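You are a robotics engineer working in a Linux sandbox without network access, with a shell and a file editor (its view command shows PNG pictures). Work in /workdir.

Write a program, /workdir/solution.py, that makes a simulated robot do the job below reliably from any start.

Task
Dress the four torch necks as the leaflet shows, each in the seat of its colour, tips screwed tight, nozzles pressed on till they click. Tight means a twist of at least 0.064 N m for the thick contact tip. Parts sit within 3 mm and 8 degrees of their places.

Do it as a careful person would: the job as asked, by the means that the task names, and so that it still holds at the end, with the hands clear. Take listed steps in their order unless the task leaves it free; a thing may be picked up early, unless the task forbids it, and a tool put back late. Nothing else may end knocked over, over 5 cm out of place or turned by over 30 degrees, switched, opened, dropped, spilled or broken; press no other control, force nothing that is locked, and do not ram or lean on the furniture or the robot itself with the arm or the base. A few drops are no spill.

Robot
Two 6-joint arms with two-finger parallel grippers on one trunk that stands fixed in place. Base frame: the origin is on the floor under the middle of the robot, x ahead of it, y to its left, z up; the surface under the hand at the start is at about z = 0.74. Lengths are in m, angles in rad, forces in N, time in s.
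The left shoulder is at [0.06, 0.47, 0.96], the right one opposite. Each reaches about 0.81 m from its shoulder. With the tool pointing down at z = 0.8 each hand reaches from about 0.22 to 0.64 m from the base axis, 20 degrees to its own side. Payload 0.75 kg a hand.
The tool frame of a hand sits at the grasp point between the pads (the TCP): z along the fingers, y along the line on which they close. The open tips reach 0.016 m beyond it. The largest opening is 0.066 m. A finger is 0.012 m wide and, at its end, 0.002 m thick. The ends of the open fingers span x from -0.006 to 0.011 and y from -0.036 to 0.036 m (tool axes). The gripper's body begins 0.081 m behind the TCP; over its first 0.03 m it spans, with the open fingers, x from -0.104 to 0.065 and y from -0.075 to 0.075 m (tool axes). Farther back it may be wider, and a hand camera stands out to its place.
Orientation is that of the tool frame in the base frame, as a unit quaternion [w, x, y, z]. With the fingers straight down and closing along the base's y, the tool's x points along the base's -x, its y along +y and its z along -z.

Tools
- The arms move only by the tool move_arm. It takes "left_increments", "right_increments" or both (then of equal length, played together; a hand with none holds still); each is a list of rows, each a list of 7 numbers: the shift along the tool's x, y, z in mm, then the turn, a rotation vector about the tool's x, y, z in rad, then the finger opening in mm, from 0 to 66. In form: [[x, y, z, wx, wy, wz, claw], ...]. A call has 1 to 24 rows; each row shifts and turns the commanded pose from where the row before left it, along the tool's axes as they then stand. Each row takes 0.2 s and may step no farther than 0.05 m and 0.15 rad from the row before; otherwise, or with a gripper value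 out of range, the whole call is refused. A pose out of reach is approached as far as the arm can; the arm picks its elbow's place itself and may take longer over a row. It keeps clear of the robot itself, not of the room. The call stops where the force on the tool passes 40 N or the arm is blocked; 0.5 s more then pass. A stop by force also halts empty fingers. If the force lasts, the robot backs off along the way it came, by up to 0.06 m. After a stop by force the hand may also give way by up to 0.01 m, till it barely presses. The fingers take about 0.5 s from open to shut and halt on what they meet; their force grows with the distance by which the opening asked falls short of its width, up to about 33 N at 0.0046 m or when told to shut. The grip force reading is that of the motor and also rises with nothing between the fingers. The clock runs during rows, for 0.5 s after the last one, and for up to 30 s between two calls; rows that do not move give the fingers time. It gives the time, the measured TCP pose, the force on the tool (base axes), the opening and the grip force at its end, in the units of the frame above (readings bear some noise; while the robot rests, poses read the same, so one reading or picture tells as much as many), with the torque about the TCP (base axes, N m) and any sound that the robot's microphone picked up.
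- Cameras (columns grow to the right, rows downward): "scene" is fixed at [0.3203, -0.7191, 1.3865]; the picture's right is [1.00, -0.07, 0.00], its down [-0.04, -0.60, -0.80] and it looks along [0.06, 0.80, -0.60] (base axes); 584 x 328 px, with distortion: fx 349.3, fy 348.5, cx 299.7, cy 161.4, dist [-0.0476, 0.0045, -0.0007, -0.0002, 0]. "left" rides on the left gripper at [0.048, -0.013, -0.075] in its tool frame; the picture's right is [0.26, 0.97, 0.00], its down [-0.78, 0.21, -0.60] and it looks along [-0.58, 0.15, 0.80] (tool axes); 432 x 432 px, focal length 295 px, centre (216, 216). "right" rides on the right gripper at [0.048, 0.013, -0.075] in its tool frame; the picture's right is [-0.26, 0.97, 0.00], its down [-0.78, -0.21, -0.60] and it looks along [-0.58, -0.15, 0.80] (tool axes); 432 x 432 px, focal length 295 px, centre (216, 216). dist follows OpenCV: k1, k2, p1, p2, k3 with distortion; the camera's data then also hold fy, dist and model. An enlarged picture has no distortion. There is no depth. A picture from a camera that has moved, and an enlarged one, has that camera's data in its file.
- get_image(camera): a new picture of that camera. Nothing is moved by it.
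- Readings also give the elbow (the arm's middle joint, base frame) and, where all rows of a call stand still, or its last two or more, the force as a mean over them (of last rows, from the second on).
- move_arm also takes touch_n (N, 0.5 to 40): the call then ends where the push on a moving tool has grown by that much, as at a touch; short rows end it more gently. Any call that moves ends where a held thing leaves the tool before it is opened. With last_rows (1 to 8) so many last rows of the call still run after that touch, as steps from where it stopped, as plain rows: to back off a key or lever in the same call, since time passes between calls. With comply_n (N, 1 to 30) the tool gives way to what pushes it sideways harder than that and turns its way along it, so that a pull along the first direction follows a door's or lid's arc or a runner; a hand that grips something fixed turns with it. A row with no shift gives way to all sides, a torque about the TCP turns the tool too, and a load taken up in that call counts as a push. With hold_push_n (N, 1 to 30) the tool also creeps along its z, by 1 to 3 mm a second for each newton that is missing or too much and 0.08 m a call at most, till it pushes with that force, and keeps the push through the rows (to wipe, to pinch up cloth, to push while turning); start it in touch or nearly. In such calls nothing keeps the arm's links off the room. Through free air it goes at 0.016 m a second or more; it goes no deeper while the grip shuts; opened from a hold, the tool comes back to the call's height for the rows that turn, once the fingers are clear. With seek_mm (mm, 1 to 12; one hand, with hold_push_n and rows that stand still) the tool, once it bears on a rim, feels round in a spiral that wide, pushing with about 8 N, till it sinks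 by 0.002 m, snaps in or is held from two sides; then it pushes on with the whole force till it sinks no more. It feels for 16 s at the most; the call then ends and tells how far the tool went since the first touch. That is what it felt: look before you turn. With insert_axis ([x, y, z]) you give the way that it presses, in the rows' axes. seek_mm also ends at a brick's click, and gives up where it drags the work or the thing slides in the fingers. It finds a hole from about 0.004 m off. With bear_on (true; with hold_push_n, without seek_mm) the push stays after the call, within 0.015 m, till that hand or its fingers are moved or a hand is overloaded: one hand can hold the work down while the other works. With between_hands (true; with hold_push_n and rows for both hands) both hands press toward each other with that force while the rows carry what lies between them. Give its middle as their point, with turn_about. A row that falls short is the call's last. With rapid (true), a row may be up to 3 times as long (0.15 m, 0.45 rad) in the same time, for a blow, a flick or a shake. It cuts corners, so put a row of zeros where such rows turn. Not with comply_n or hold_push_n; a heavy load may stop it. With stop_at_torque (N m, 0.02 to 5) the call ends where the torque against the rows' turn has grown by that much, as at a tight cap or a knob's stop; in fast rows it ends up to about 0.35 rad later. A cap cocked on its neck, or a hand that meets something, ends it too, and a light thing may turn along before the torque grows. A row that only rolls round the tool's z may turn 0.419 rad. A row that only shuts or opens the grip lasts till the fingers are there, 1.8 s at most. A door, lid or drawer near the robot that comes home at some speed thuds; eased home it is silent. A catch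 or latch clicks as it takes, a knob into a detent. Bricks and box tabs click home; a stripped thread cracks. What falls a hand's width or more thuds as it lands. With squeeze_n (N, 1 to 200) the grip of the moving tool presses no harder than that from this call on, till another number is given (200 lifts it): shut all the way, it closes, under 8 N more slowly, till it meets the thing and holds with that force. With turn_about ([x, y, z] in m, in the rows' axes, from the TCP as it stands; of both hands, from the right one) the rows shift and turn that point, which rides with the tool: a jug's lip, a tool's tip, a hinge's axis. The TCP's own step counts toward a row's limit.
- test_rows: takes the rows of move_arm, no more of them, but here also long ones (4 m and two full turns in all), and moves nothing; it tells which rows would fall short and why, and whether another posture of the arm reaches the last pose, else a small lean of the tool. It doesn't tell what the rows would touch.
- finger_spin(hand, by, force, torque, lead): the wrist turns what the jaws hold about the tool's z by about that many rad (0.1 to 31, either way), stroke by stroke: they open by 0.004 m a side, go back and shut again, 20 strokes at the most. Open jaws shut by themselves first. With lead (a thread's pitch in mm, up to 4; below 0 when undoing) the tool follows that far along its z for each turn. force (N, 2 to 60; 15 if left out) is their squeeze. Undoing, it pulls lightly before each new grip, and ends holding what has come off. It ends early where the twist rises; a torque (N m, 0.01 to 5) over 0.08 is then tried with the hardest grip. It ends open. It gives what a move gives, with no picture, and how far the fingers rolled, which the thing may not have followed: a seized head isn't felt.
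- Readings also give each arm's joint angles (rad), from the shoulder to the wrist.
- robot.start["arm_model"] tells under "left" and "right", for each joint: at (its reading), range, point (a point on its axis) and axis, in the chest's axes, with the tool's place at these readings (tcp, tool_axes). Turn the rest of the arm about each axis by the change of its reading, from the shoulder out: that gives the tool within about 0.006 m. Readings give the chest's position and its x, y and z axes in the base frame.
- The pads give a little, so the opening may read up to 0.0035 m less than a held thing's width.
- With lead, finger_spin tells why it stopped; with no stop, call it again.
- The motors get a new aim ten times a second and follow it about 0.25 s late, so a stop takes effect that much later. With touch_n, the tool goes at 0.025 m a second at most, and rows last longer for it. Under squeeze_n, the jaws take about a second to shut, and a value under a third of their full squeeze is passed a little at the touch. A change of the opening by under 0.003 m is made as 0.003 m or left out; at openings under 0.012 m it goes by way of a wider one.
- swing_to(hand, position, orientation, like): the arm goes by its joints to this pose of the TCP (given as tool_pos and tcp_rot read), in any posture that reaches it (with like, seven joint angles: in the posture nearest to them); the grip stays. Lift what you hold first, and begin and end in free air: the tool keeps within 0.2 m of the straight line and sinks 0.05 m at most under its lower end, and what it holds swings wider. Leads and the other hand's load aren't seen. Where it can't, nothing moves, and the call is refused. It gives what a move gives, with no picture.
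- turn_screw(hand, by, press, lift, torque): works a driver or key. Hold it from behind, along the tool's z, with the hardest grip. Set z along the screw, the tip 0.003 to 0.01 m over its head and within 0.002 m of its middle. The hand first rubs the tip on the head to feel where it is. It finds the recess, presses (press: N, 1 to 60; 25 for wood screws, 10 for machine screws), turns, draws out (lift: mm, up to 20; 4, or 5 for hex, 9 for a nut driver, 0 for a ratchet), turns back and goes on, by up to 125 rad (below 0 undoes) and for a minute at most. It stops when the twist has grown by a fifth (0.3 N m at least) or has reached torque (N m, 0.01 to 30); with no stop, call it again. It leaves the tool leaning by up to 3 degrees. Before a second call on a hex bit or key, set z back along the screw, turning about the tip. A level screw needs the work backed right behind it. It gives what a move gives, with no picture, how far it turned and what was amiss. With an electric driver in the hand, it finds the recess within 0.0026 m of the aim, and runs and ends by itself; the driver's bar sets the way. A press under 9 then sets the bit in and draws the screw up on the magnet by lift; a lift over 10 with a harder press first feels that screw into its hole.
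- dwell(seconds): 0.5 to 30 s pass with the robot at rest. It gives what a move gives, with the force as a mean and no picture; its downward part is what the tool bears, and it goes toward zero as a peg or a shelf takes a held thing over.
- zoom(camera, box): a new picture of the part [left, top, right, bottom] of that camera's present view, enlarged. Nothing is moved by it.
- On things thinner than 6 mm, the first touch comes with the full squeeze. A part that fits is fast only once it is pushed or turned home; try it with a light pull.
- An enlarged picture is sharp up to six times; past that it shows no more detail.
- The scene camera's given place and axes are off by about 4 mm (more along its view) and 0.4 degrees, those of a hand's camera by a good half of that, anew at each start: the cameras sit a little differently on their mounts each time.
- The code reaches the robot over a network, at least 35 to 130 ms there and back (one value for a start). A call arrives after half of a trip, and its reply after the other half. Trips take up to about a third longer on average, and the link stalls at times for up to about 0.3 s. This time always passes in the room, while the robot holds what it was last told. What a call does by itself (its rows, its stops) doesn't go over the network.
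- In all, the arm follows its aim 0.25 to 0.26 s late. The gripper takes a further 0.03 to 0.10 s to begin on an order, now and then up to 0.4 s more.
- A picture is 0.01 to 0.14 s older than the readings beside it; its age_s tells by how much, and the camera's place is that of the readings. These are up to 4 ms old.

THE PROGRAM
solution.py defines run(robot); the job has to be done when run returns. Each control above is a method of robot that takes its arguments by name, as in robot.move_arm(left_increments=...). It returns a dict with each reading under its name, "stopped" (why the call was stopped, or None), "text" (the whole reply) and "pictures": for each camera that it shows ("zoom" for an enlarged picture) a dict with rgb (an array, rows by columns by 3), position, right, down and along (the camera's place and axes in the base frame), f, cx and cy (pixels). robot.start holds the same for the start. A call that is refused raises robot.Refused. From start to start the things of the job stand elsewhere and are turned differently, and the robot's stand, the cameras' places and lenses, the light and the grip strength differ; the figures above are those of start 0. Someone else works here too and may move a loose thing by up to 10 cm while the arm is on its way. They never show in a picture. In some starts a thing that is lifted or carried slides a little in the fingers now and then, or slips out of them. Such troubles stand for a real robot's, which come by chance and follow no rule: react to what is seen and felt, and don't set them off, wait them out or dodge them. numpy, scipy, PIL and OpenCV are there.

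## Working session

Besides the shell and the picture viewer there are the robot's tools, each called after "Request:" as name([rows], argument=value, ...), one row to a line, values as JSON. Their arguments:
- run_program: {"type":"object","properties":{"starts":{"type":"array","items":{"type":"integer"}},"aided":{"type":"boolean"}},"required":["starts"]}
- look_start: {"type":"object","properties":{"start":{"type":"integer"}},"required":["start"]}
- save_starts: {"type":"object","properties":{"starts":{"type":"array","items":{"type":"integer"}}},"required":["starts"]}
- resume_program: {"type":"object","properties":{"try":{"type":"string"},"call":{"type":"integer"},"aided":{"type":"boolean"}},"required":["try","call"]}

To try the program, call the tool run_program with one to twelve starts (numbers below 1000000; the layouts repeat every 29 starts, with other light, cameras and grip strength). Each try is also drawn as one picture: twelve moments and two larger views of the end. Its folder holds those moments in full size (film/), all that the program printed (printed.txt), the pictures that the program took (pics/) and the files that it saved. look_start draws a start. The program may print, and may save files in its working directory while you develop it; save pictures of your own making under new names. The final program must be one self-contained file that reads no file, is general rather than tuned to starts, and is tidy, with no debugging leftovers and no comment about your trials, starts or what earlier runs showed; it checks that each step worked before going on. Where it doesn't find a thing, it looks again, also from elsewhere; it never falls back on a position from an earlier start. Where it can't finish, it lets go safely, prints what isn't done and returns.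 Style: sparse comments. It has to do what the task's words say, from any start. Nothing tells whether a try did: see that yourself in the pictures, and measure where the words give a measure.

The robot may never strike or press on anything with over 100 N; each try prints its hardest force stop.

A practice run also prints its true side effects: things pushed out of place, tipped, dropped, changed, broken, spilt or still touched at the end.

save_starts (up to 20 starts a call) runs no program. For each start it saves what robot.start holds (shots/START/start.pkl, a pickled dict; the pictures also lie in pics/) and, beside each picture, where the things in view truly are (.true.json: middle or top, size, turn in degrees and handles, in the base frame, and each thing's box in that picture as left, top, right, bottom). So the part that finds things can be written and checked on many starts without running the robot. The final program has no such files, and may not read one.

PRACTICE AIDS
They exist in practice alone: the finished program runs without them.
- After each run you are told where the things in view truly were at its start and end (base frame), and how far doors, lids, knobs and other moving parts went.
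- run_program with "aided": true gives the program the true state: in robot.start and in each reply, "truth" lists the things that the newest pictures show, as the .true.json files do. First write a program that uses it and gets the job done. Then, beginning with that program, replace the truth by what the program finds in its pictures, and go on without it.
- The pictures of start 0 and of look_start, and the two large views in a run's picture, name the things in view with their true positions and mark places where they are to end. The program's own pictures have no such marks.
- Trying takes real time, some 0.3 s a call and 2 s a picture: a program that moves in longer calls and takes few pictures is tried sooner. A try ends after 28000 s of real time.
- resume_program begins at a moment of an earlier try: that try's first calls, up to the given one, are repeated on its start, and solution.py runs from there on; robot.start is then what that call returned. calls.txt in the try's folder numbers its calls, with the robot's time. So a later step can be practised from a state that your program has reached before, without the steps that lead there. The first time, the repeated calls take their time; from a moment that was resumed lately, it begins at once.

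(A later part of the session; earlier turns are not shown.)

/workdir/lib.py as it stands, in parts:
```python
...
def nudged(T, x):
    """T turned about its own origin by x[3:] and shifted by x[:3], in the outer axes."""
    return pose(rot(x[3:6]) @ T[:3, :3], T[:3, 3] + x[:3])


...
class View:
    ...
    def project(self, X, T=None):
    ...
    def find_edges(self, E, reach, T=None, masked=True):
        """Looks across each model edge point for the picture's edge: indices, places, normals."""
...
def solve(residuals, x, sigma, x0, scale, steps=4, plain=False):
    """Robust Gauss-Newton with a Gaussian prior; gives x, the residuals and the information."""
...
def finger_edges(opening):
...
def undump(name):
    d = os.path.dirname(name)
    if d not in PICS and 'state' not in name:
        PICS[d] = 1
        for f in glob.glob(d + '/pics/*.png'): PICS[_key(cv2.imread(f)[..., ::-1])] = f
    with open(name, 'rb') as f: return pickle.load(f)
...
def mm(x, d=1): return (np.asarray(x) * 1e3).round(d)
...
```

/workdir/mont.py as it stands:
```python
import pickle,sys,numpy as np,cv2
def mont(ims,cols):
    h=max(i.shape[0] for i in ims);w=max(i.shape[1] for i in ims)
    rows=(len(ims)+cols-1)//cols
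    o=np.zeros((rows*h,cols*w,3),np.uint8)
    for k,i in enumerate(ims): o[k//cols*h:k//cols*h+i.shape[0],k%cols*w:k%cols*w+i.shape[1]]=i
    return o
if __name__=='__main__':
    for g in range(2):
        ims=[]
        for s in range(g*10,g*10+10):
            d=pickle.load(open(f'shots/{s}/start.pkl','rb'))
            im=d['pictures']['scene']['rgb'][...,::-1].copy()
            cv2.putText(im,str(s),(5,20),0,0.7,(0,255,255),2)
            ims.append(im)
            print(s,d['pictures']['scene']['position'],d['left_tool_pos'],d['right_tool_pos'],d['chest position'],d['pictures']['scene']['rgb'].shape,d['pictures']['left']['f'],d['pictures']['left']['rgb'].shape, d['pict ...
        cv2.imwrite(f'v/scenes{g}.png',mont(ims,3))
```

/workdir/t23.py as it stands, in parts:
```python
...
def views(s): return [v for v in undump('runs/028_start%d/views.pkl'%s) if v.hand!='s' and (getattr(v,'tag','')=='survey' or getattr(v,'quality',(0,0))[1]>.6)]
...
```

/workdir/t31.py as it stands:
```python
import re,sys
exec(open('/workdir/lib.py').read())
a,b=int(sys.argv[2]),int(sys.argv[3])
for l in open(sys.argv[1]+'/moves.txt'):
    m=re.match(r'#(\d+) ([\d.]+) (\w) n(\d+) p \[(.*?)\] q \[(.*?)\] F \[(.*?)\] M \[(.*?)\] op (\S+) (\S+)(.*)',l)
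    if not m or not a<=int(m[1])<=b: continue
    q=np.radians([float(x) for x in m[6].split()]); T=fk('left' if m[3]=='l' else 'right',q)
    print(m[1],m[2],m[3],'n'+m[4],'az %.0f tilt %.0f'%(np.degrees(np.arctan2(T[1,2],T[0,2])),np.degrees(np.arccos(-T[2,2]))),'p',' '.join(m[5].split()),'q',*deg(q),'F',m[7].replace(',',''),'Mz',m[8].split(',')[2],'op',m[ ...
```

```bash
cd /workdir; tail -32 runs/041_start6/notes.txt | grep -v 'RECOVER' | cut -c1-180 | head -20; grep -E 'TAKE|SETDOWN|letgo|SURVEY' runs/041_start6/notes.txt | head -16 | cut -c1-330
```

```text
#177 308 SETDOWN tip
#178 308   hand tip 0.78/89 [ 0.2  0.1 -0.2  4.7 -6.1  2. ] 
#178 308 !! SETBACK there is no free spot for the tip < set_down persist work run run
#178 308 SETDOWN tip
#179 308   hand tip 0.77/87 [  0.1   0.1  -0.1   6.1 -10.4   2.6] 
#179 308 !! SETBACK there is no free spot for the tip < set_down persist work run run
#179 308 SETDOWN tip
#180 308   hand tip 0.77/87 [-0.1 -0.1  0.2  1.2  2.1  0.5] 
#180 308 !! SETBACK there is no free spot for the tip < set_down persist work run run
#180 308 SETDOWN tip
#181 308   hand tip 0.77/87 [-0.1 -0.   0.1 -0.2  2.1 -0.1] 
#181 308 !! SETBACK there is no free spot for the tip < set_down persist work run run
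#181 308 !! SETBACK there is no free spot for the tip < persist work run run <module>
#181 308 SETDOWN tip
#182 308   hand tip 0.77/87 [-0.  -0.   0.  -0.5 -1.2 -0.2] 
#182 308 !! SETBACK there is no free spot for the tip < set_down wind_up run run <module>
#182 308 SETDOWN tip
#183 308   hand tip 0.78/87 [-0.1 -0.   0.  -1.7  5.3 -0.7] 
#183 308 !! SETBACK there is no free spot for the tip < set_down wind_up run run <module>
#183 308 SETDOWN tip
#71 129 SURVEY [('r', 92, -40), ('r', -76, 348), ('r', -159, -104), ('r', -231, 304), ('n', -156, -182), ('n', -61, -77), ('n', 76, -260), ('n', -43, -202), ('d', -167, -231), ('d', -121, -294), ('d', 0, -237), ('d', 74, -91), ('t', -188, -26), ('t', -98, -112), ('t', 109, -176), ('t', -232, 75)] leaflet [179.  85.]
#71 129 TAKE ring [ 92. -40. 745.] left cost 0.9 tilt 33 az -30 op 36 skew 0.0 q [-37  63  49   8  35 -11]
#83 164 SETDOWN ring
#93 179   letgo [-194.   28.  740.] err [-0.1 -0.5 -0.7] op 0.0288 clicks 0
#96 182 TAKE nozzle [-61. -77. 754.] left cost 0.9 tilt 17 az 0 op 34 skew 0.0 q [-53  56  59  18  55  29]
#111 206 SETDOWN nozzle
#121 221   letgo [-208.  128.  754.] err [ 0.8 -0.2 -0.3] op 0.0265 clicks 0
#125 226 TAKE diffuser [ 74. -91. 750.] left cost 0.9 tilt 42 az -40 op 26 skew 0.0 q [-40  62  55   1  22 -13]
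#134 256 SETDOWN diffuser
#144 271   letgo [-194.  -72.  740.] err [-0.8  0.2 -0.6] op 0.0189 clicks 0
#151 286 TAKE tip [ 109. -176.  746.] right cost 2.2 tilt 49 az 33 op 30 skew -0.7 q [ 37  65  54 -16  14  17]
#165 308 SETDOWN tip
#166 308 SETDOWN tip
#167 308 SETDOWN tip
#168 308 SETDOWN tip
#169 308 SETDOWN tip
```

```bash
cd /workdir && grep -E 'TAKE|SETBACK|SETDOWN|DRAG|SURVEY|SCREW|UNSEEN' runs/041_start12/notes.txt | awk -F'[# ]' '$2>640' | cut -c1-200
```

```text
#681 1060 !! SETBACK stopped in row 1 (right hand): the force on the tool passed its limit at 40 N (the readings are from after the stop); the commanded pose is now the measured one < send grip stroke
#683 1063 SCREW the green seat
#787 1313 TAKE tip [-170. -198.  746.] right cost 0.0 tilt 10 az 108 op 19 skew 0.0 q [ 40  32 108  14  38  95]
#798 1331 !! SETBACK stopped in row 3 (right hand): the force on the tool passed its limit at 40 N (the readings are from after the stop); the commanded pose is now the measured one < send follow home
#800 1334 TAKE tip [-170. -199.  746.] right cost 0.0 tilt 10 az 107 op 19 skew 0.0 q [ 40  32 109  14  37  97]
#851 1389 SCREW the blue seat
#984 1747 TAKE tip [  59. -300.  746.] right cost 0.0 tilt 10 az -4 op 19 skew 0.0 q [  23   50   72   -8   50 -154]
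#1017 1798 SCREW the red seat
#1198 2195 DRAG tip [ -23. -161.  746.] right cost 1.6 tilt 53 az 15 op 0 skew 0.0 q [ 47  43 107  53 -29 -34] from [ -34. -162.  749.] to [ -22. -171.  749.]
#1207 2216 !! SETBACK the hand does not get to the tip < reach_for push relocate fetch next_part
#1209 2219 DRAG tip [ -17. -161.  746.] right cost 2.3 tilt 53 az 0 op 0 skew 0.0 q [ 51  46  99  81 -36 -19] from [ -26. -161.  752.] to [ -18. -173.  749.]
#1211 2231 !! SETBACK the tip is not where it was seen < lose refit reach_for push relocate
#1230 2264 SURVEY [('n', -226, 94), ('n', -186, -108), ('n', -24, -224), ('n', -27, -262), ('t', -17, -173)] leaflet [110. -54.]
#1233 2276 TAKE tip [ -17. -173.  746.] right cost 1.0 tilt 11 az 80 op 22 skew -0.3 q [ 32  50  73   9  52 123]
#1248 2304 SETDOWN tip
#1249 2304 !! SETBACK there is no free spot for the tip < set_down relocate fetch next_part persist
#1251 2306 SETDOWN tip
#1265 2323 TAKE tip [-193. -171.  746.] right cost 0.0 tilt 10 az -81 op 19 skew 0.0 q [ 54  39  94 -11  55 -43]
#1354 2417 !! SETBACK stopped in row 5 (right hand): the held thing left the tool; the commanded pose is now the measured one < send follow sink enter put
#1358 2420 SCREW the white seat
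#1470 2720 TAKE nozzle [-186. -108.  754.] right cost 0.0 tilt 5 az -179 op 35 skew 0.0 q [  53   44   83    3   57 -135]
#1505 2776 TAKE nozzle [-226.   94.  754.] left cost 0.0 tilt 5 az 60 op 35 skew 0.0 q [ -59   36   98    7   49 -121]
#1532 2818 TAKE nozzle [ -24. -224.  754.] right cost 0.5 tilt 0 az -48 op 34 skew 0.0 q [34 47 75 -2 58 78]
#1544 2841 SETDOWN nozzle
#1558 2862 TAKE nozzle [-215. -114.  754.] right cost 0.0 tilt 10 az -119 op 35 skew 0.0 q [57 45 83 -3 64 -7]
#1588 2901 TAKE nozzle [ -27. -262.  754.] right cost 0.0 tilt 22 az -51 op 35 skew 0.0 q [ 37  46  83 -30  54 -79]
#1599 2920 !! SETBACK the hand does not get to the nozzle < reach_for take fetch next_part persist
#1600 2922 TAKE nozzle [ -27. -262.  754.] right cost 0.0 tilt 22 az -52 op 35 skew 0.0 q [ 37  46  82 -30  55 -78]
#1608 2930 !! SETBACK the hand does not get to the nozzle < reach_for take fetch next_part persist
#1609 2932 TAKE nozzle [ -27. -263.  754.] right cost 0.0 tilt 23 az -40 op 35 skew 0.0 q [ 37  44  88 -33  48 -71]
#1619 2944 !! SETBACK the hand does not get to the nozzle < reach_for take fetch next_part persist
#1620 2946 TAKE nozzle [ -27. -263.  754.] right cost 0.0 tilt 23 az -40 op 35 skew 0.0 q [ 37  44  88 -33  48 -71]
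#1629 2956 !! SETBACK the hand does not get to the nozzle < reach_for take fetch next_part persist
#1630 2957 TAKE nozzle [ -27. -263.  754.] right cost 0.0 tilt 35 az -54 op 35 skew 0.0 q [ 41  50  81 -43  61 -64]
#1641 2969 !! SETBACK the hand does not get to the nozzle < reach_for take fetch next_part persist
#1642 2971 TAKE nozzle [ -27. -263.  754.] right cost 0.0 tilt 12 az -83 op 35 skew 0.0 q [ 32  49  75 -14  63 -92]
#1653 2984 !! SETBACK the hand does not get to the nozzle < reach_for take fetch next_part persist
#1654 2986 TAKE nozzle [ -27. -263.  754.] right cost 0.0 tilt 23 az -68 op 35 skew 0.0 q [ 37  50  75 -27  64 -81]
#1664 2998 !! SETBACK the hand does not get to the nozzle < reach_for take fetch next_part persist
#1665 3000 TAKE nozzle [ -27. -263.  754.] right cost 0.0 tilt 35 az -62 op 35 skew 0.0 q [ 41  52  75 -40  67 -70]
#1676 3013 !! SETBACK the hand does not get to the nozzle < reach_for take fetch next_part persist
#1676 3013 !! SETBACK the hand does not get to the nozzle < persist work run run <module>
```

```bash
cd /workdir && python t31.py runs/041_start12 1589 1608 | cut -c1-150; grep -E '^#(158[89]|159[0-9]|160[0-8]) ' runs/041_start12/notes.txt | cut -c1-120; echo; python t31.py runs/041_start12 676 682 | cut -c1-150; echo; python t31.py runs/041_start12 788 800 | cut -c1-150; ls runs/041_start12/f159*.jpg runs/041_start12/f160*.jpg
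```

```text
1589 2907.8 r n24 az 9 tilt 29 p -29.2 -181. 949.3 q 41 23 86 -20 48 -73 F -0.1 -0.3 -2.7 Mz  -0.03 op 0.0554 0.0   
1590 2910.2 r n9 az -51 tilt 24 p -36.1 -250.6 794.7 q 39 42 83 -29 58 -79 F -0.5 -1.9 1.4 Mz  0.06 op 0.0554 0.1   
1592 2911.7 r n2 az -51 tilt 24 p -36.1 -250.6 794.5 q 39 42 83 -29 58 -79 F 1.8 0.7 1.7 Mz  -0.03 op 0.0436 0.1  : 200 
1593 2913.3 r n5 az -52 tilt 24 p -29.5 -257.4 772.3 q 38 45 82 -30 56 -78 F -5.2 -3.8 1.9 Mz  0.04 op 0.0436 0.0   
1594 2914.3 r n2 az -53 tilt 24 p -30.4 -258.6 770.2 q 38 45 83 -30 56 -78 F -4.1 -2.4 2.0 Mz  0.03 op 0.0436 0.1   
1595 2915.3 r n2 az -53 tilt 24 p -30.1 -258.1 771.5 q 38 45 82 -30 57 -78 F 2.1 2.7 -3.6 Mz  0.05 op 0.0436 0.1   
1596 2916.5 r n3 az -53 tilt 24 p -28.8 -260.5 762.7 q 37 46 82 -30 56 -78 F -10.8 -5.3 9.7 Mz  0.08 op 0.0425 0.1   
1597 2917.7 r n3 az -53 tilt 24 p -27.8 -259.8 762.6 q 37 46 82 -30 56 -78 F -11.9 -5.7 10.9 Mz  0.08 op 0.0421 0.1   
1598 2918.8 r n3 az -54 tilt 24 p -27.4 -259.6 762.6 q 37 46 81 -29 57 -78 F -14.9 -5.2 13.3 Mz  0.16 op 0.0421 0.1   
1599 2919.8 r n2 az -54 tilt 24 p -27.3 -259.5 762.6 q 37 46 81 -29 57 -78 F -16.6 -6.1 16.9 Mz  0.22 op 0.0418 0.2   
1600 2921.6 r n6 az -56 tilt 24 p -30.2 -256.3 793.4 q 38 43 81 -28 61 -79 F -0.3 -0.9 -3.5 Mz  -0.01 op 0.0436 0.1   
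1601 2922.9 r n3 az -52 tilt 24 p -32.4 -252.5 792.5 q 38 42 82 -29 59 -79 F 7.0 4.2 -3.3 Mz  0.02 op 0.0554 0.0   
1603 2924.4 r n2 az -52 tilt 24 p -32.2 -252.9 792.8 q 38 42 82 -29 59 -79 F 3.7 2.7 -2.3 Mz  0.0 op 0.0436 0.1  : 200 
1604 2925.8 r n4 az -54 tilt 24 p -30.2 -259.1 770.8 q 38 45 82 -29 57 -76 F -5.9 -4.3 2.2 Mz  0.02 op 0.0436 0.2   
1605 2927.0 r n3 az -53 tilt 24 p -27.7 -260.2 762.4 q 37 46 82 -30 56 -76 F -11.3 -4.1 11.2 Mz  -0.02 op 0.0443 3.3   
1606 2927.9 r n2 az -54 tilt 24 p -27.4 -260.1 762.3 q 37 46 81 -30 57 -76 F -13.0 -4.2 13.4 Mz  0.12 op 0.0439 2.0   
1607 2928.9 r n2 az -54 tilt 24 p -27.1 -259.6 762.2 q 37 46 81 -30 57 -76 F -13.3 -4.0 14.9 Mz  0.12 op 0.0432 0.0   
1608 2929.9 r n2 az -54 tilt 24 p -26.8 -259.3 762.1 q 37 47 81 -30 57 -76 F -13.2 -3.0 18.5 Mz  0.2 op 0.0425 0.1   
#1588 2901   locate target 0.95/136 [1.5 0.7 1.7]
#1588 2901   confirm nozzle 0.64/492 proud 0.36 home True
#1588 2901 TAKE nozzle [ -27. -262.  754.] right cost 0.0 tilt 22 az -51 op 35 skew 0.0 q [ 37  46  83 -30  54 -79]
#1591 2910   table nozzle 0.51/246 [ -0.3  -1.  -18.1]
#1599 2920 !! SETBACK the hand does not get to the nozzle < reach_for take fetch next_part persist
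#1599 2920   width 26.6
#1599 2920 RECOVER
#1600 2922 TAKE nozzle [ -27. -262.  754.] right cost 0.0 tilt 22 az -52 op 35 skew 0.0 q [ 37  46  82 -30  55 -78]
#1602 2923   table nozzle 0.78/246 [ -1.4  -1.5 -38.6]
#1608 2930 !! SETBACK the hand does not get to the nozzle < reach_for take fetch next_part persist
#1608 2930   width 26.6
#1608 2930 RECOVER

676 1050.0 r n2 az -28 tilt 81 p -5.5 -104.2 904.4 q 59 60 52 97 -84 -71 F -4.7 -9.4 1.8 Mz  0.09 op 0.0259 0.2  : 200 
677 1055.3 r n24 az 66 tilt 78 p -3.9 -115.5 908. q 29 37 100 -54 -47 30 F -5.3 -2.2 2.7 Mz  -0.07 op 0.0259 0.0   
678 1057.3 r n7 az 106 tilt 78 p 1.9 -114.6 906.7 q 21 58 58 -99 -80 63 F -8.9 -3.2 2.1 Mz  -0.07 op 0.0259 0.0   
681 1059.7 r n2 az 106 tilt 77 p 0.6 -113.6 906.1 q 21 58 57 -99 -80 63 F 4.8 1.5 -0.3 Mz  0.06 op 0.0086 9.4  : 12 stopped in row 1 (right hand): the
682 1060.7 r n2 az 106 tilt 77 p 0.4 -113.9 905.4 q 21 58 58 -100 -80 63 F -2.4 -1.0 -0.5 Mz  -0.07 op 0.0209 0.0  : 200 

788 1319.1 r n24 az 13 tilt 27 p -1.7 -232.2 840.2 q 32 30 96 -18 29 85 F 5.1 3.2 -2.4 Mz  0.08 op 0.0389 0.1   
789 1321.3 r n8 az 116 tilt 9 p -168.2 -215.7 799. q 39 26 110 13 43 95 F 0.0 0.4 2.9 Mz  0.01 op 0.0389 0.1   
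791 1322.7 r n2 az 117 tilt 9 p -168.7 -216.3 797.9 q 38 26 110 13 43 95 F 0.5 0.1 0.9 Mz  -0.12 op 0.027 0.0  : 200 
792 1324.1 r n4 az 115 tilt 9 p -171. -209. 771.1 q 40 30 110 14 39 97 F -3.3 -4.9 2.7 Mz  0.11 op 0.027 0.0   
793 1325.1 r n2 az 114 tilt 9 p -169.4 -207.5 771.1 q 40 30 109 14 39 97 F -4.1 -2.6 1.5 Mz  -0.05 op 0.027 0.0   
794 1326.0 r n2 az 113 tilt 9 p -167.3 -207.6 772.1 q 40 30 109 13 39 97 F -0.1 0.7 -0.8 Mz  -0.03 op 0.027 0.1   
795 1327.2 r n3 az 114 tilt 9 p -167.3 -207.3 762. q 40 32 109 14 38 97 F -7.8 -10.2 15.0 Mz  -0.11 op 0.0259 0.1   
796 1328.4 r n3 az 116 tilt 9 p -166.8 -207.1 762.1 q 40 32 108 14 38 97 F -8.9 -13.3 22.2 Mz  -0.14 op 0.0256 0.0   
797 1329.6 r n3 az 119 tilt 8 p -166.5 -207.2 762.1 q 40 32 108 13 39 97 F -11.8 -17.5 28.1 Mz  -0.2 op 0.0252 0.1   
798 1330.9 r n3 az 123 tilt 9 p -167.3 -207.6 762.2 q 40 32 108 13 40 97 F -1.5 -2.4 5.3 Mz  -0.07 op 0.0263 0.1   stopped in row 3 (right hand): the 
799 1332.1 r n2 az 127 tilt 8 p -169.4 -207.6 762.5 q 40 32 108 13 40 97 F -3.5 -3.3 6.7 Mz  0.02 op 0.0374 0.0  : 200 
800 1334.1 r n7 az 121 tilt 8 p -165.9 -214.3 809.6 q 39 25 108 11 46 98 F -0.9 -0.4 -3.0 Mz  0.02 op 0.0382 0.1   
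runs/041_start12/f1591_table50.jpg
runs/041_start12/f1602_table77.jpg
```

```bash
cd /workdir && for d in runs/041_* runs/038_start16; do echo $d $(grep ' mount ' $d/notes.txt | awk '$5>2' | cut -d' ' -f4- | sed -E 's/(0\.[0-9]{2})[0-9]+/\1/; s/ +/ /g'); done; cat runs/041_start12/pics/000_right.json 2>/dev/null | head -c 700; ls runs/041_start12/pics | head -5
```

```text
runs/041_start10 left 11 0.98 [ 0.5 0.6 -2.8 1.9 -4.6 0.3] right 11 0.98 [ 1.8 0.6 -2.4 -0. -0.5 0.1]
runs/041_start11 right 11 0.97 [-3.1 0.2 1.1 0.5 -0.7 3.9] left 11 0.97 [-2.4 2.4 0.9 -3.5 -3. 6.8]
runs/041_start12 right 11 0.64 [ 0.8 1.3 3. 6. -0.1 10. ] left 11 0.98 [ 0.6 0.2 -0.5 -0.1 1.7 -3.5]
runs/041_start14 left 11 0.97 [ 1.3 -0.2 -2.4 -1.6 0.2 -0. ] right 11 0.97 [ 0.5 -0.6 0.9 0.1 -1.9 1.6]
runs/041_start15 right 11 0.65 [1.3 1.3 0.7 1.5 4.8 5.4] left 11 0.97 [ 0.8 -0.1 0.9 2. 2.9 -2.1]
runs/041_start17 right 11 0.64 [-0. 0.8 2.6 -1.6 0.1 -9.1] left 11 0.97 [ 2.6 -1.9 -4.9 -2.2 2. -1.7]
runs/041_start18 right 11 0.96 [ 1.4 0.7 -2.8 -3.9 1.1 1.3] left 11 0.96 [-2.6 0.5 6.4 -0.4 0.2 -1.8]
runs/041_start2 left 11 0.98 [ 1.5 0.8 1. -0.2 -0.2 -5.9] right 11 0.98 [ 0.5 -0.5 -2.3 4.4 2.2 -2.4]
runs/041_start3 left 11 0.65 [ -3. -0.8 1.9 -4.6 0.7 -15.6] right 11 0.98 [ 0.5 -1.1 -2.6 1.5 0.7 1.9]
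runs/041_start6 left 11 0.97 [-1.8 0. 2.7 6.4 -3.2 3. ] right 11 0.97 [-3. 0.3 2.2 5.6 -2.6 2.4]
runs/041_start8 left 11 0.98 [-2. -1.2 2.1 -0.9 0.5 3. ] right 11 0.97 [ 0.7 -0.5 -0.3 -3.8 4.1 -0.4]
runs/041_start9 right 11 0.98 [ 0.3 -0.4 0.8 1.8 4.7 6.2] left 11 0.96 [ 0.8 -0.7 -0.8 -1.1 1.2 0.6]
runs/038_start16 right 11 0.97 [ 0.9 -0.8 1.8 5.5 -1.6 -1.1] left 11 0.53 [ 1.9 0.6 1.5 2.4 -2.3 -5.1]
{"position": [0.2687, -0.1456, 1.1031], "right": [0.2528, 0.9674, -0.0191], "down": [0.7845, -0.1934, 0.5892], "along": [0.5662, -0.1638, -0.8078], "f": 295.3, "cx": 216.0, "cy": 216.0, "age_s": 0.122}000_left.json
000_left.png
000_right.json
000_right.png
000_scene.json
```

```bash
cd /workdir && cat > t66.py <<'E'
exec(open('off.py').read())
def fit(arm,views,x,reaches,sig):
    x=np.array(x,float)
    for reach in reaches:
        found=[]
        for v in views:
            E=finger_edges(v.opening); i,uv,n=v.find_edges(E,reach,nudged(arm.given_mount,x),False); found.append((v,E[i,:3],uv,n))
        def residuals(y):
            T=nudged(arm.given_mount,y); return np.concatenate([((v.project(X,T)-uv)*n).sum(1) for v,X,uv,n in found])
        x,r,_=solve(residuals,x,sig,0,max(0.5,reach/3),2)
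    return x,(np.abs(r)<0.6).sum()/(len(E)*len(views))
for d,h in (('041_start12','right'),('041_start15','right'),('041_start17','right'),('041_start3','left'),('038_start16','left'),('041_start18','left'),('041_start2','left')):
    V=[v for v in undump('runs/%s/views.pkl'%d) if v.hand==h][:11]; arm=V[0].arm
    print(d,h,[round(v.opening*1e3) for v in V])
    for vs in (V,V[:1]+[v for v in V if v.opening<0.05][:1]):
        t=time.time(); R=[fit(arm,vs,np.r_[1e-3*np.array(s),0,0,0],(8,5,3,2),[0.0025]*3+[0.004]*3) for s in itertools.product((-4,0,4),repeat=3)]
        R.sort(key=lambda r:-r[1]); print('  ',len(vs),mm(R[0][0]),'%.2f'%R[0][1],sum(r[1]>R[0][1]-0.03 for r in R),'%.1fs'%(time.time()-t))
E
python t66.py
```

```text
041_start12 right [66, 66, 36, 66, 66, 36, 66, 66, 36, 66, 66]
   11 [ 3.8  3.  -2.3  4.6 -1.6  0.1] 0.93 4 1.5s
   2 [ 3.7  2.9 -2.3  3.9 -1.1 -0.2] 0.97 4 0.3s
041_start15 right [66, 66, 36, 66, 66, 36, 66, 66, 36, 66, 66]
   11 [ 3.   2.4 -2.9  0.   5.1 -0.4] 0.93 5 1.5s
   2 [ 3.1  2.3 -2.8  0.   4.5 -0.4] 0.97 7 0.3s
041_start17 right [66, 66, 36, 66, 66, 36, 66, 66, 36, 66, 66]
   11 [ 0.8  3.2 -1.3 -0.8  2.4  2.7] 0.94 4 1.5s
   2 [ 0.8  3.3 -1.2 -0.4  2.4  2.9] 0.93 4 0.3s
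041_start3 left [66, 66, 36, 66, 66, 36, 66, 66, 36, 66, 66]
   11 [-4.6 -0.   1.2 -1.3  4.2 -0.1] 0.92 3 1.5s
   2 [-4.5 -0.   1.2 -1.4  3.7 -0.4] 0.89 4 0.3s
038_start16 left [66, 66, 36, 66, 66, 36, 66, 66, 36, 66, 66]
   11 [ 6.  -1.8 -2.1 -2.  -0.2 -7.2] 0.95 3 1.5s
   2 [ 5.9 -1.7 -2.2 -0.7  1.2 -6.1] 0.93 3 0.3s
041_start18 left [66, 66, 36, 66, 66, 36, 66, 66, 36, 66, 66]
   11 [-2.6  0.6  6.3  0.  -0.3 -1.4] 0.88 4 1.5s
   2 [-2.6  0.6  6.4  0.5  0.3 -1.3] 0.92 4 0.3s
041_start2 left [66, 66, 36, 66, 66, 36, 66, 66, 36, 66, 66]
   11 [ 1.6  0.8  1.  -0.3 -0.6 -6.1] 0.91 4 1.5s
   2 [ 1.5  0.9  0.9  0.1  0.9 -5.7] 0.89 5 0.3s
```

```bash
cd /workdir && wc -l src/*.py && cat src/arm.py
```

```text
   243 src/arm.py
    68 src/bench.py
   152 src/dev.py
   208 src/find.py
   311 src/job.py
   153 src/kin.py
   136 src/parts.py
   297 src/plan.py
   180 src/shapes.py
   424 src/skills.py
   184 src/view.py
   122 src/world.py
  2478 total


class Link:
    """The robot and its newest readings."""

    def __init__(self, robot):
        self.robot, self.now = robot, robot.start

    def call(self, name, **args):
        try:
            reply = getattr(self.robot, name)(**args)
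        except self.robot.Refused as refusal:
            raise Setback(f"a call was refused: {refusal}") from refusal
        if "clock" in reply:
            self.now = reply
        return reply


class Arm:
    """One arm. Joint vectors are readings; poses are true ones in the world frame, by way of the calibration."""

    # Spread of the errors: joint offsets, base pose, tool pose, sag of shoulder, elbow and wrist.
    SPREAD = np.array([.02, .01, .01, .06, .03, .06, .04, .04, .004, .008, .008, .1,
                       .001, .001, .001, .003, .003, .003, .0003, .001, .001])
    SLACK = np.radians([0.28, 0.72, 0.4, 0.15, 0.15, 0.2])
    DEAD = np.radians([0.02, 0.03, 0.04, 0.12, 0.12, 0.3])
    TRUST = np.array([0.7, 0.65, 0.6, 0.4, 0.4, 0.4])
    STIFFNESS = np.array([110, 250, 220, 80, 95, 30])
    DROOP = np.radians([0, 0.7, -0.1, 0.3, 0, 0])

    def __init__(self, link, hand):
        self.link, self.hand = link, hand
        self.origin, self.errors, self.sights = np.eye(4), np.zeros(len(self.SPREAD)), []
        self.lens = View(link.now["pictures"][hand])
        self.mount = self.given_mount = inv(self.read_pose()) @ self.lens.given
        self.claw, self.held, self.width, self.clicks = 66.0, None, 0, 0
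        self.rest = ik(hand, pose(aim(0, 0), SHOULDER[hand] + (0.22, 0, 0.09)), 1)
        self.resync()

    def reading(self, name):
        return self.link.now[f"{self.hand}_{name}"]

    def read_pose(self):
        return pose(Rotation.from_quat(np.roll(self.reading("tcp_rot"), -1)).as_matrix(), self.reading("tool_pos"))

    @property
    def q(self):
        rough = np.delete(self.reading("joint angles"), 2) * SIGN[self.hand]
        q = ik(self.hand, self.read_pose(), np.copysign(1, rough[4]))
        return q if np.abs(q - rough).max() < 0.03 else rough

    @property
    def T(self):
        return self.model(self.q)

    @property
    def shoulder(self):
        return apply(self.origin, SHOULDER[self.hand] + self.errors[6:9])

    def resync(self, lead=0):
        """Infers the commanded joints from the readings and from how far each command leads its joint."""
        self.droop = self.DROOP.copy()
        self.cmd = self.q - self.droop + lead

    def base(self, x):
        s = SHOULDER[self.hand]
        return self.origin @ nudged(pose(p=s), x[6:12]) @ pose(p=-s)

    def bend(self, q, x):
        return x[:6] + gravity_torques(self.hand, q) * (0, x[18], x[19], 0, x[20], 0)

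    def model(self, q, x=None):
        x = self.errors if x is None else x
        return self.base(x) @ fk(self.hand, q + self.bend(q, x)) @ nudged(np.eye(4), x[12:18])

    def reach(self, T, flip=None):
        """The readings at which the tool is truly at T. Without flip, the wrist stays as near as it can to where it is."""
        x = self.errors
        if flip is None:
            both = [self.reach(T, f) for f in (1, -1)]
            return both[int(np.abs(both[1] - self.q).sum() < np.abs(both[0] - self.q).sum())]
        q = ik(self.hand, inv(self.base(x)) @ T @ inv(nudged(np.eye(4), x[12:18])), flip)
        return q - self.bend(q, x)

    def add_sight(self, view, information):
        """Takes in a view whose pose was fitted to the fixtures."""
        floor = np.diag([3e-4] * 3 + [1e-3] * 3) ** 2
        weight = np.linalg.cholesky(np.linalg.inv(np.linalg.inv(information + 1e-3 * np.eye(6)) + floor)).T
        self.sights.append((view.q, view.T, weight))
        self.fit_errors()

    def fit_errors(self):
        qs, cameras, weights = map(np.array, zip(*self.sights))

        def residuals(x):
            return (weights @ offset(cameras, self.model(qs, x) @ self.mount)[..., None]).ravel() / 2.5
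        self.errors = solve(residuals, self.errors, self.SPREAD * 2.5, 0, 1, 4, len(qs) < 4)[0]

    def picture(self, box=None):
        if box is None:
            view = self.lens = View(self.link.call("get_image", camera=self.hand)["pictures"][self.hand])
        else:
            view = View(self.link.call("zoom", camera=self.hand, box=box)["pictures"]["zoom"], self.lens.gain)
        view.q, view.opening, view.arm, view.T = self.q, self.reading("opening"), self, self.mount
        view.blocked = view.covered([finger_corners(view.opening, side, FINGER[:4]) for side in (-1, 1)])
        view.T = self.model(view.q) @ self.mount
        return view

    def close_up(self, X, size):
        """An enlarged picture of a patch of the given size around X."""
        lens, camera = self.lens, self.T @ self.mount
        half = np.clip(size / 2 * lens.f[0] / apply(inv(camera), X)[2], lens.w / 12, lens.w / 2 - 1)
        centre = np.clip(lens.project(X, camera), half, lens.w - half)
        return self.picture([*map(float, centre - half), *map(float, centre + half)])

    def fit_mount(self, views):
        """Places the camera on the hand by the edges of the own fingers."""
        x = np.zeros(6)
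        for reach in (12, 8, 5, 3, 2):
            found = []
            for v in views:
                E = finger_edges(v.opening)
                i, uv, n = v.find_edges(E, reach, nudged(self.given_mount, x), False)
                found.append((v, E[i, :3], uv, n))

            def residuals(y):
                T = nudged(self.given_mount, y)
                return np.concatenate([((v.project(X, T) - uv) * n).sum(1) for v, X, uv, n in found])
            x, r, _ = solve(residuals, x, [0.0015] * 3 + [0.003] * 3, 0, max(0.5, reach / 3), 2)
        self.mount = nudged(self.given_mount, x)
        return np.mean(np.abs(r) < 0.6)

    @property
    def slipped(self):
        return self.held is not None and self.reading("opening") < self.width - 0.003

    def send(self, path, **options):
        """Plays a list of commanded joint vectors."""
        poses = fk(self.hand, [self.cmd] + list(path))
        steps = inv(poses[:-1]) @ poses[1:]
        rows = np.column_stack([1e3 * steps[:, :3, 3], rotvec(steps[:, :3, :3]), np.full(len(steps), self.claw)]).tolist()
        for i in range(0, len(rows), 24):
            reply = self.link.call("move_arm", **{f"{self.hand}_increments": rows[i:i + 24]}, **options)
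            self.clicks += any(line.startswith("heard") and ("snap" in line or "click" in line) for line in reply["text"].splitlines())
            self.cmd = path[min(i + 24, len(rows)) - 1]
            if reply["stopped"]:
                self.cmd, self.droop = self.q, self.DROOP.copy()
                if "seek_mm" not in options:
                    raise Setback(reply["stopped"])
            if self.slipped:
                raise Setback(f"the {self.held} has slipped")

    def follow(self, targets, step=0.045, force=None, point=(0, 0, 0)):
        """Leads the joints through these readings, with their friction allowed for.

        In touch with something, force is what a point of the tool is to exert at the end.
        """
        if np.isnan(targets).any():
            raise Setback("out of reach")
        path, last, start = [], self.cmd, self.q
        at = start
        for q in targets:
            move = np.where(np.abs(q - at) > self.DEAD, q - at, 0)
            lead = self.SLACK * np.sign(move)
            taut, at = at - self.droop + lead, at + move
            goals = [taut + move]
            if force is not None:
                goals[0] += (force @ self.base(self.errors)[:3, :3]) @ jacobian(self.hand, at, point) / self.STIFFNESS
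            elif np.abs(taut - last).max() > 0.003 and np.abs(move).max() > 0.01:
                goals.insert(0, taut)
            for goal in goals:
                path += list(between(self.hand, last, goal, step, 0.14))
                last = goal
        self.send(path + [last])
        if force is None:
            seen = self.cmd - self.q + self.droop
            slid = (self.q - start) * np.sign(lead) > self.DEAD
            held = np.clip(seen, -self.SLACK, self.SLACK) - seen
            if np.abs(np.diff([start] + list(targets), axis=0)).sum(0).max() > 0.3:
                self.resync(lead)
            else:
                self.droop += np.where(slid, self.TRUST * (lead - seen), held)

    def glide(self, T, step=0.02, **options):
        """Moves the tool to T along a straight line."""
        A, targets = self.T, [self.q]
        d = offset(A, T)
        n = int(max(np.linalg.norm(d[:3]) / step, np.linalg.norm(d[3:]) / 0.12)) + 1
        for i in range(1, n + 1):
            both = [self.reach(nudged(A, d * i / n), flip) for flip in (1, -1)]
            targets.append(min(both, key=lambda q: np.abs(q - targets[-1]).sum()))
        self.follow(targets[1:], 1.5 * step, **options)

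    def rates(self, point):
        return self.base(self.errors)[:3, :3] @ jacobian(self.hand, self.q, point)

    def home_in(self, point, goal, within, weights=np.eye(3), tries=6):
        """Brings a point of the tool to goal, with as few joints moved as will do."""
        for _ in range(tries):
            e, J = weights @ (goal - apply(self.T, point)), weights @ self.rates(point)
            if np.linalg.norm(e) < within:
                break
            moves = [np.linalg.pinv(J * (*use, 0, 0, 0), 0.02) @ e for use in np.ndindex(2, 2, 2)][1:]
            self.follow([self.q + min(moves, key=lambda m: ((J @ m - e) ** 2).sum() + (np.abs(m) > 1e-9).sum() * 1e-7)])

    def sink(self, point, mouth, depth):
        """Lowers a point of the tool through mouth by the shoulder alone, so that the other joints' friction adds no error."""
        rate = self.rates(point)[:, 1]
        way = rate / -rate[2]
        self.home_in(point, mouth - 0.004 * way, 0.0004, np.eye(3) + np.outer(way + 0.3 * EZ, EZ))
        for extra in (0, 0.002):
            left = apply(self.T, point)[2] - mouth[2] + depth
            if left > 0.001:
                self.follow([self.q + (left + extra) / -rate[2] * np.eye(6)[1]], 0.006, np.zeros(3))

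    def seek(self):
        """Feels round for the hole under what is held, and pushes into it."""
        self.send([self.cmd] * 2, hold_push_n=8, seek_mm=3, insert_axis=(-self.T[2, :3]).tolist())
        self.resync()

    def grip(self, opening, squeeze=200):
        self.claw = float(np.clip(1e3 * opening, 0, 66))
        self.send([self.cmd] * 2, squeeze_n=squeeze)
        return self.reading("opening")

    def clamp(self):
        """Shuts the fingers gently, so that the hand can give way, and then with all their force."""
        self.grip(0, 12)
        return self.grip(0)


def between(hand, a, b, step, angle):
    """Joint vectors from a to b whose tool poses are at most a step and an angle apart."""
    n = 1
    while True:
        path = np.linspace(a, b, n + 1)
        poses = fk(hand, path)
        d = offset(poses[:-1], poses[1:])
        over = max(np.linalg.norm(d[:, :3], axis=1).max() / step, np.linalg.norm(d[:, 3:], axis=1).max() / angle,
                   np.abs(path[1] - path[0]).max() / (1.5 * angle))
        if over <= 1:
            return path[1:]
        n = max(n + 1, int(n * over))
```

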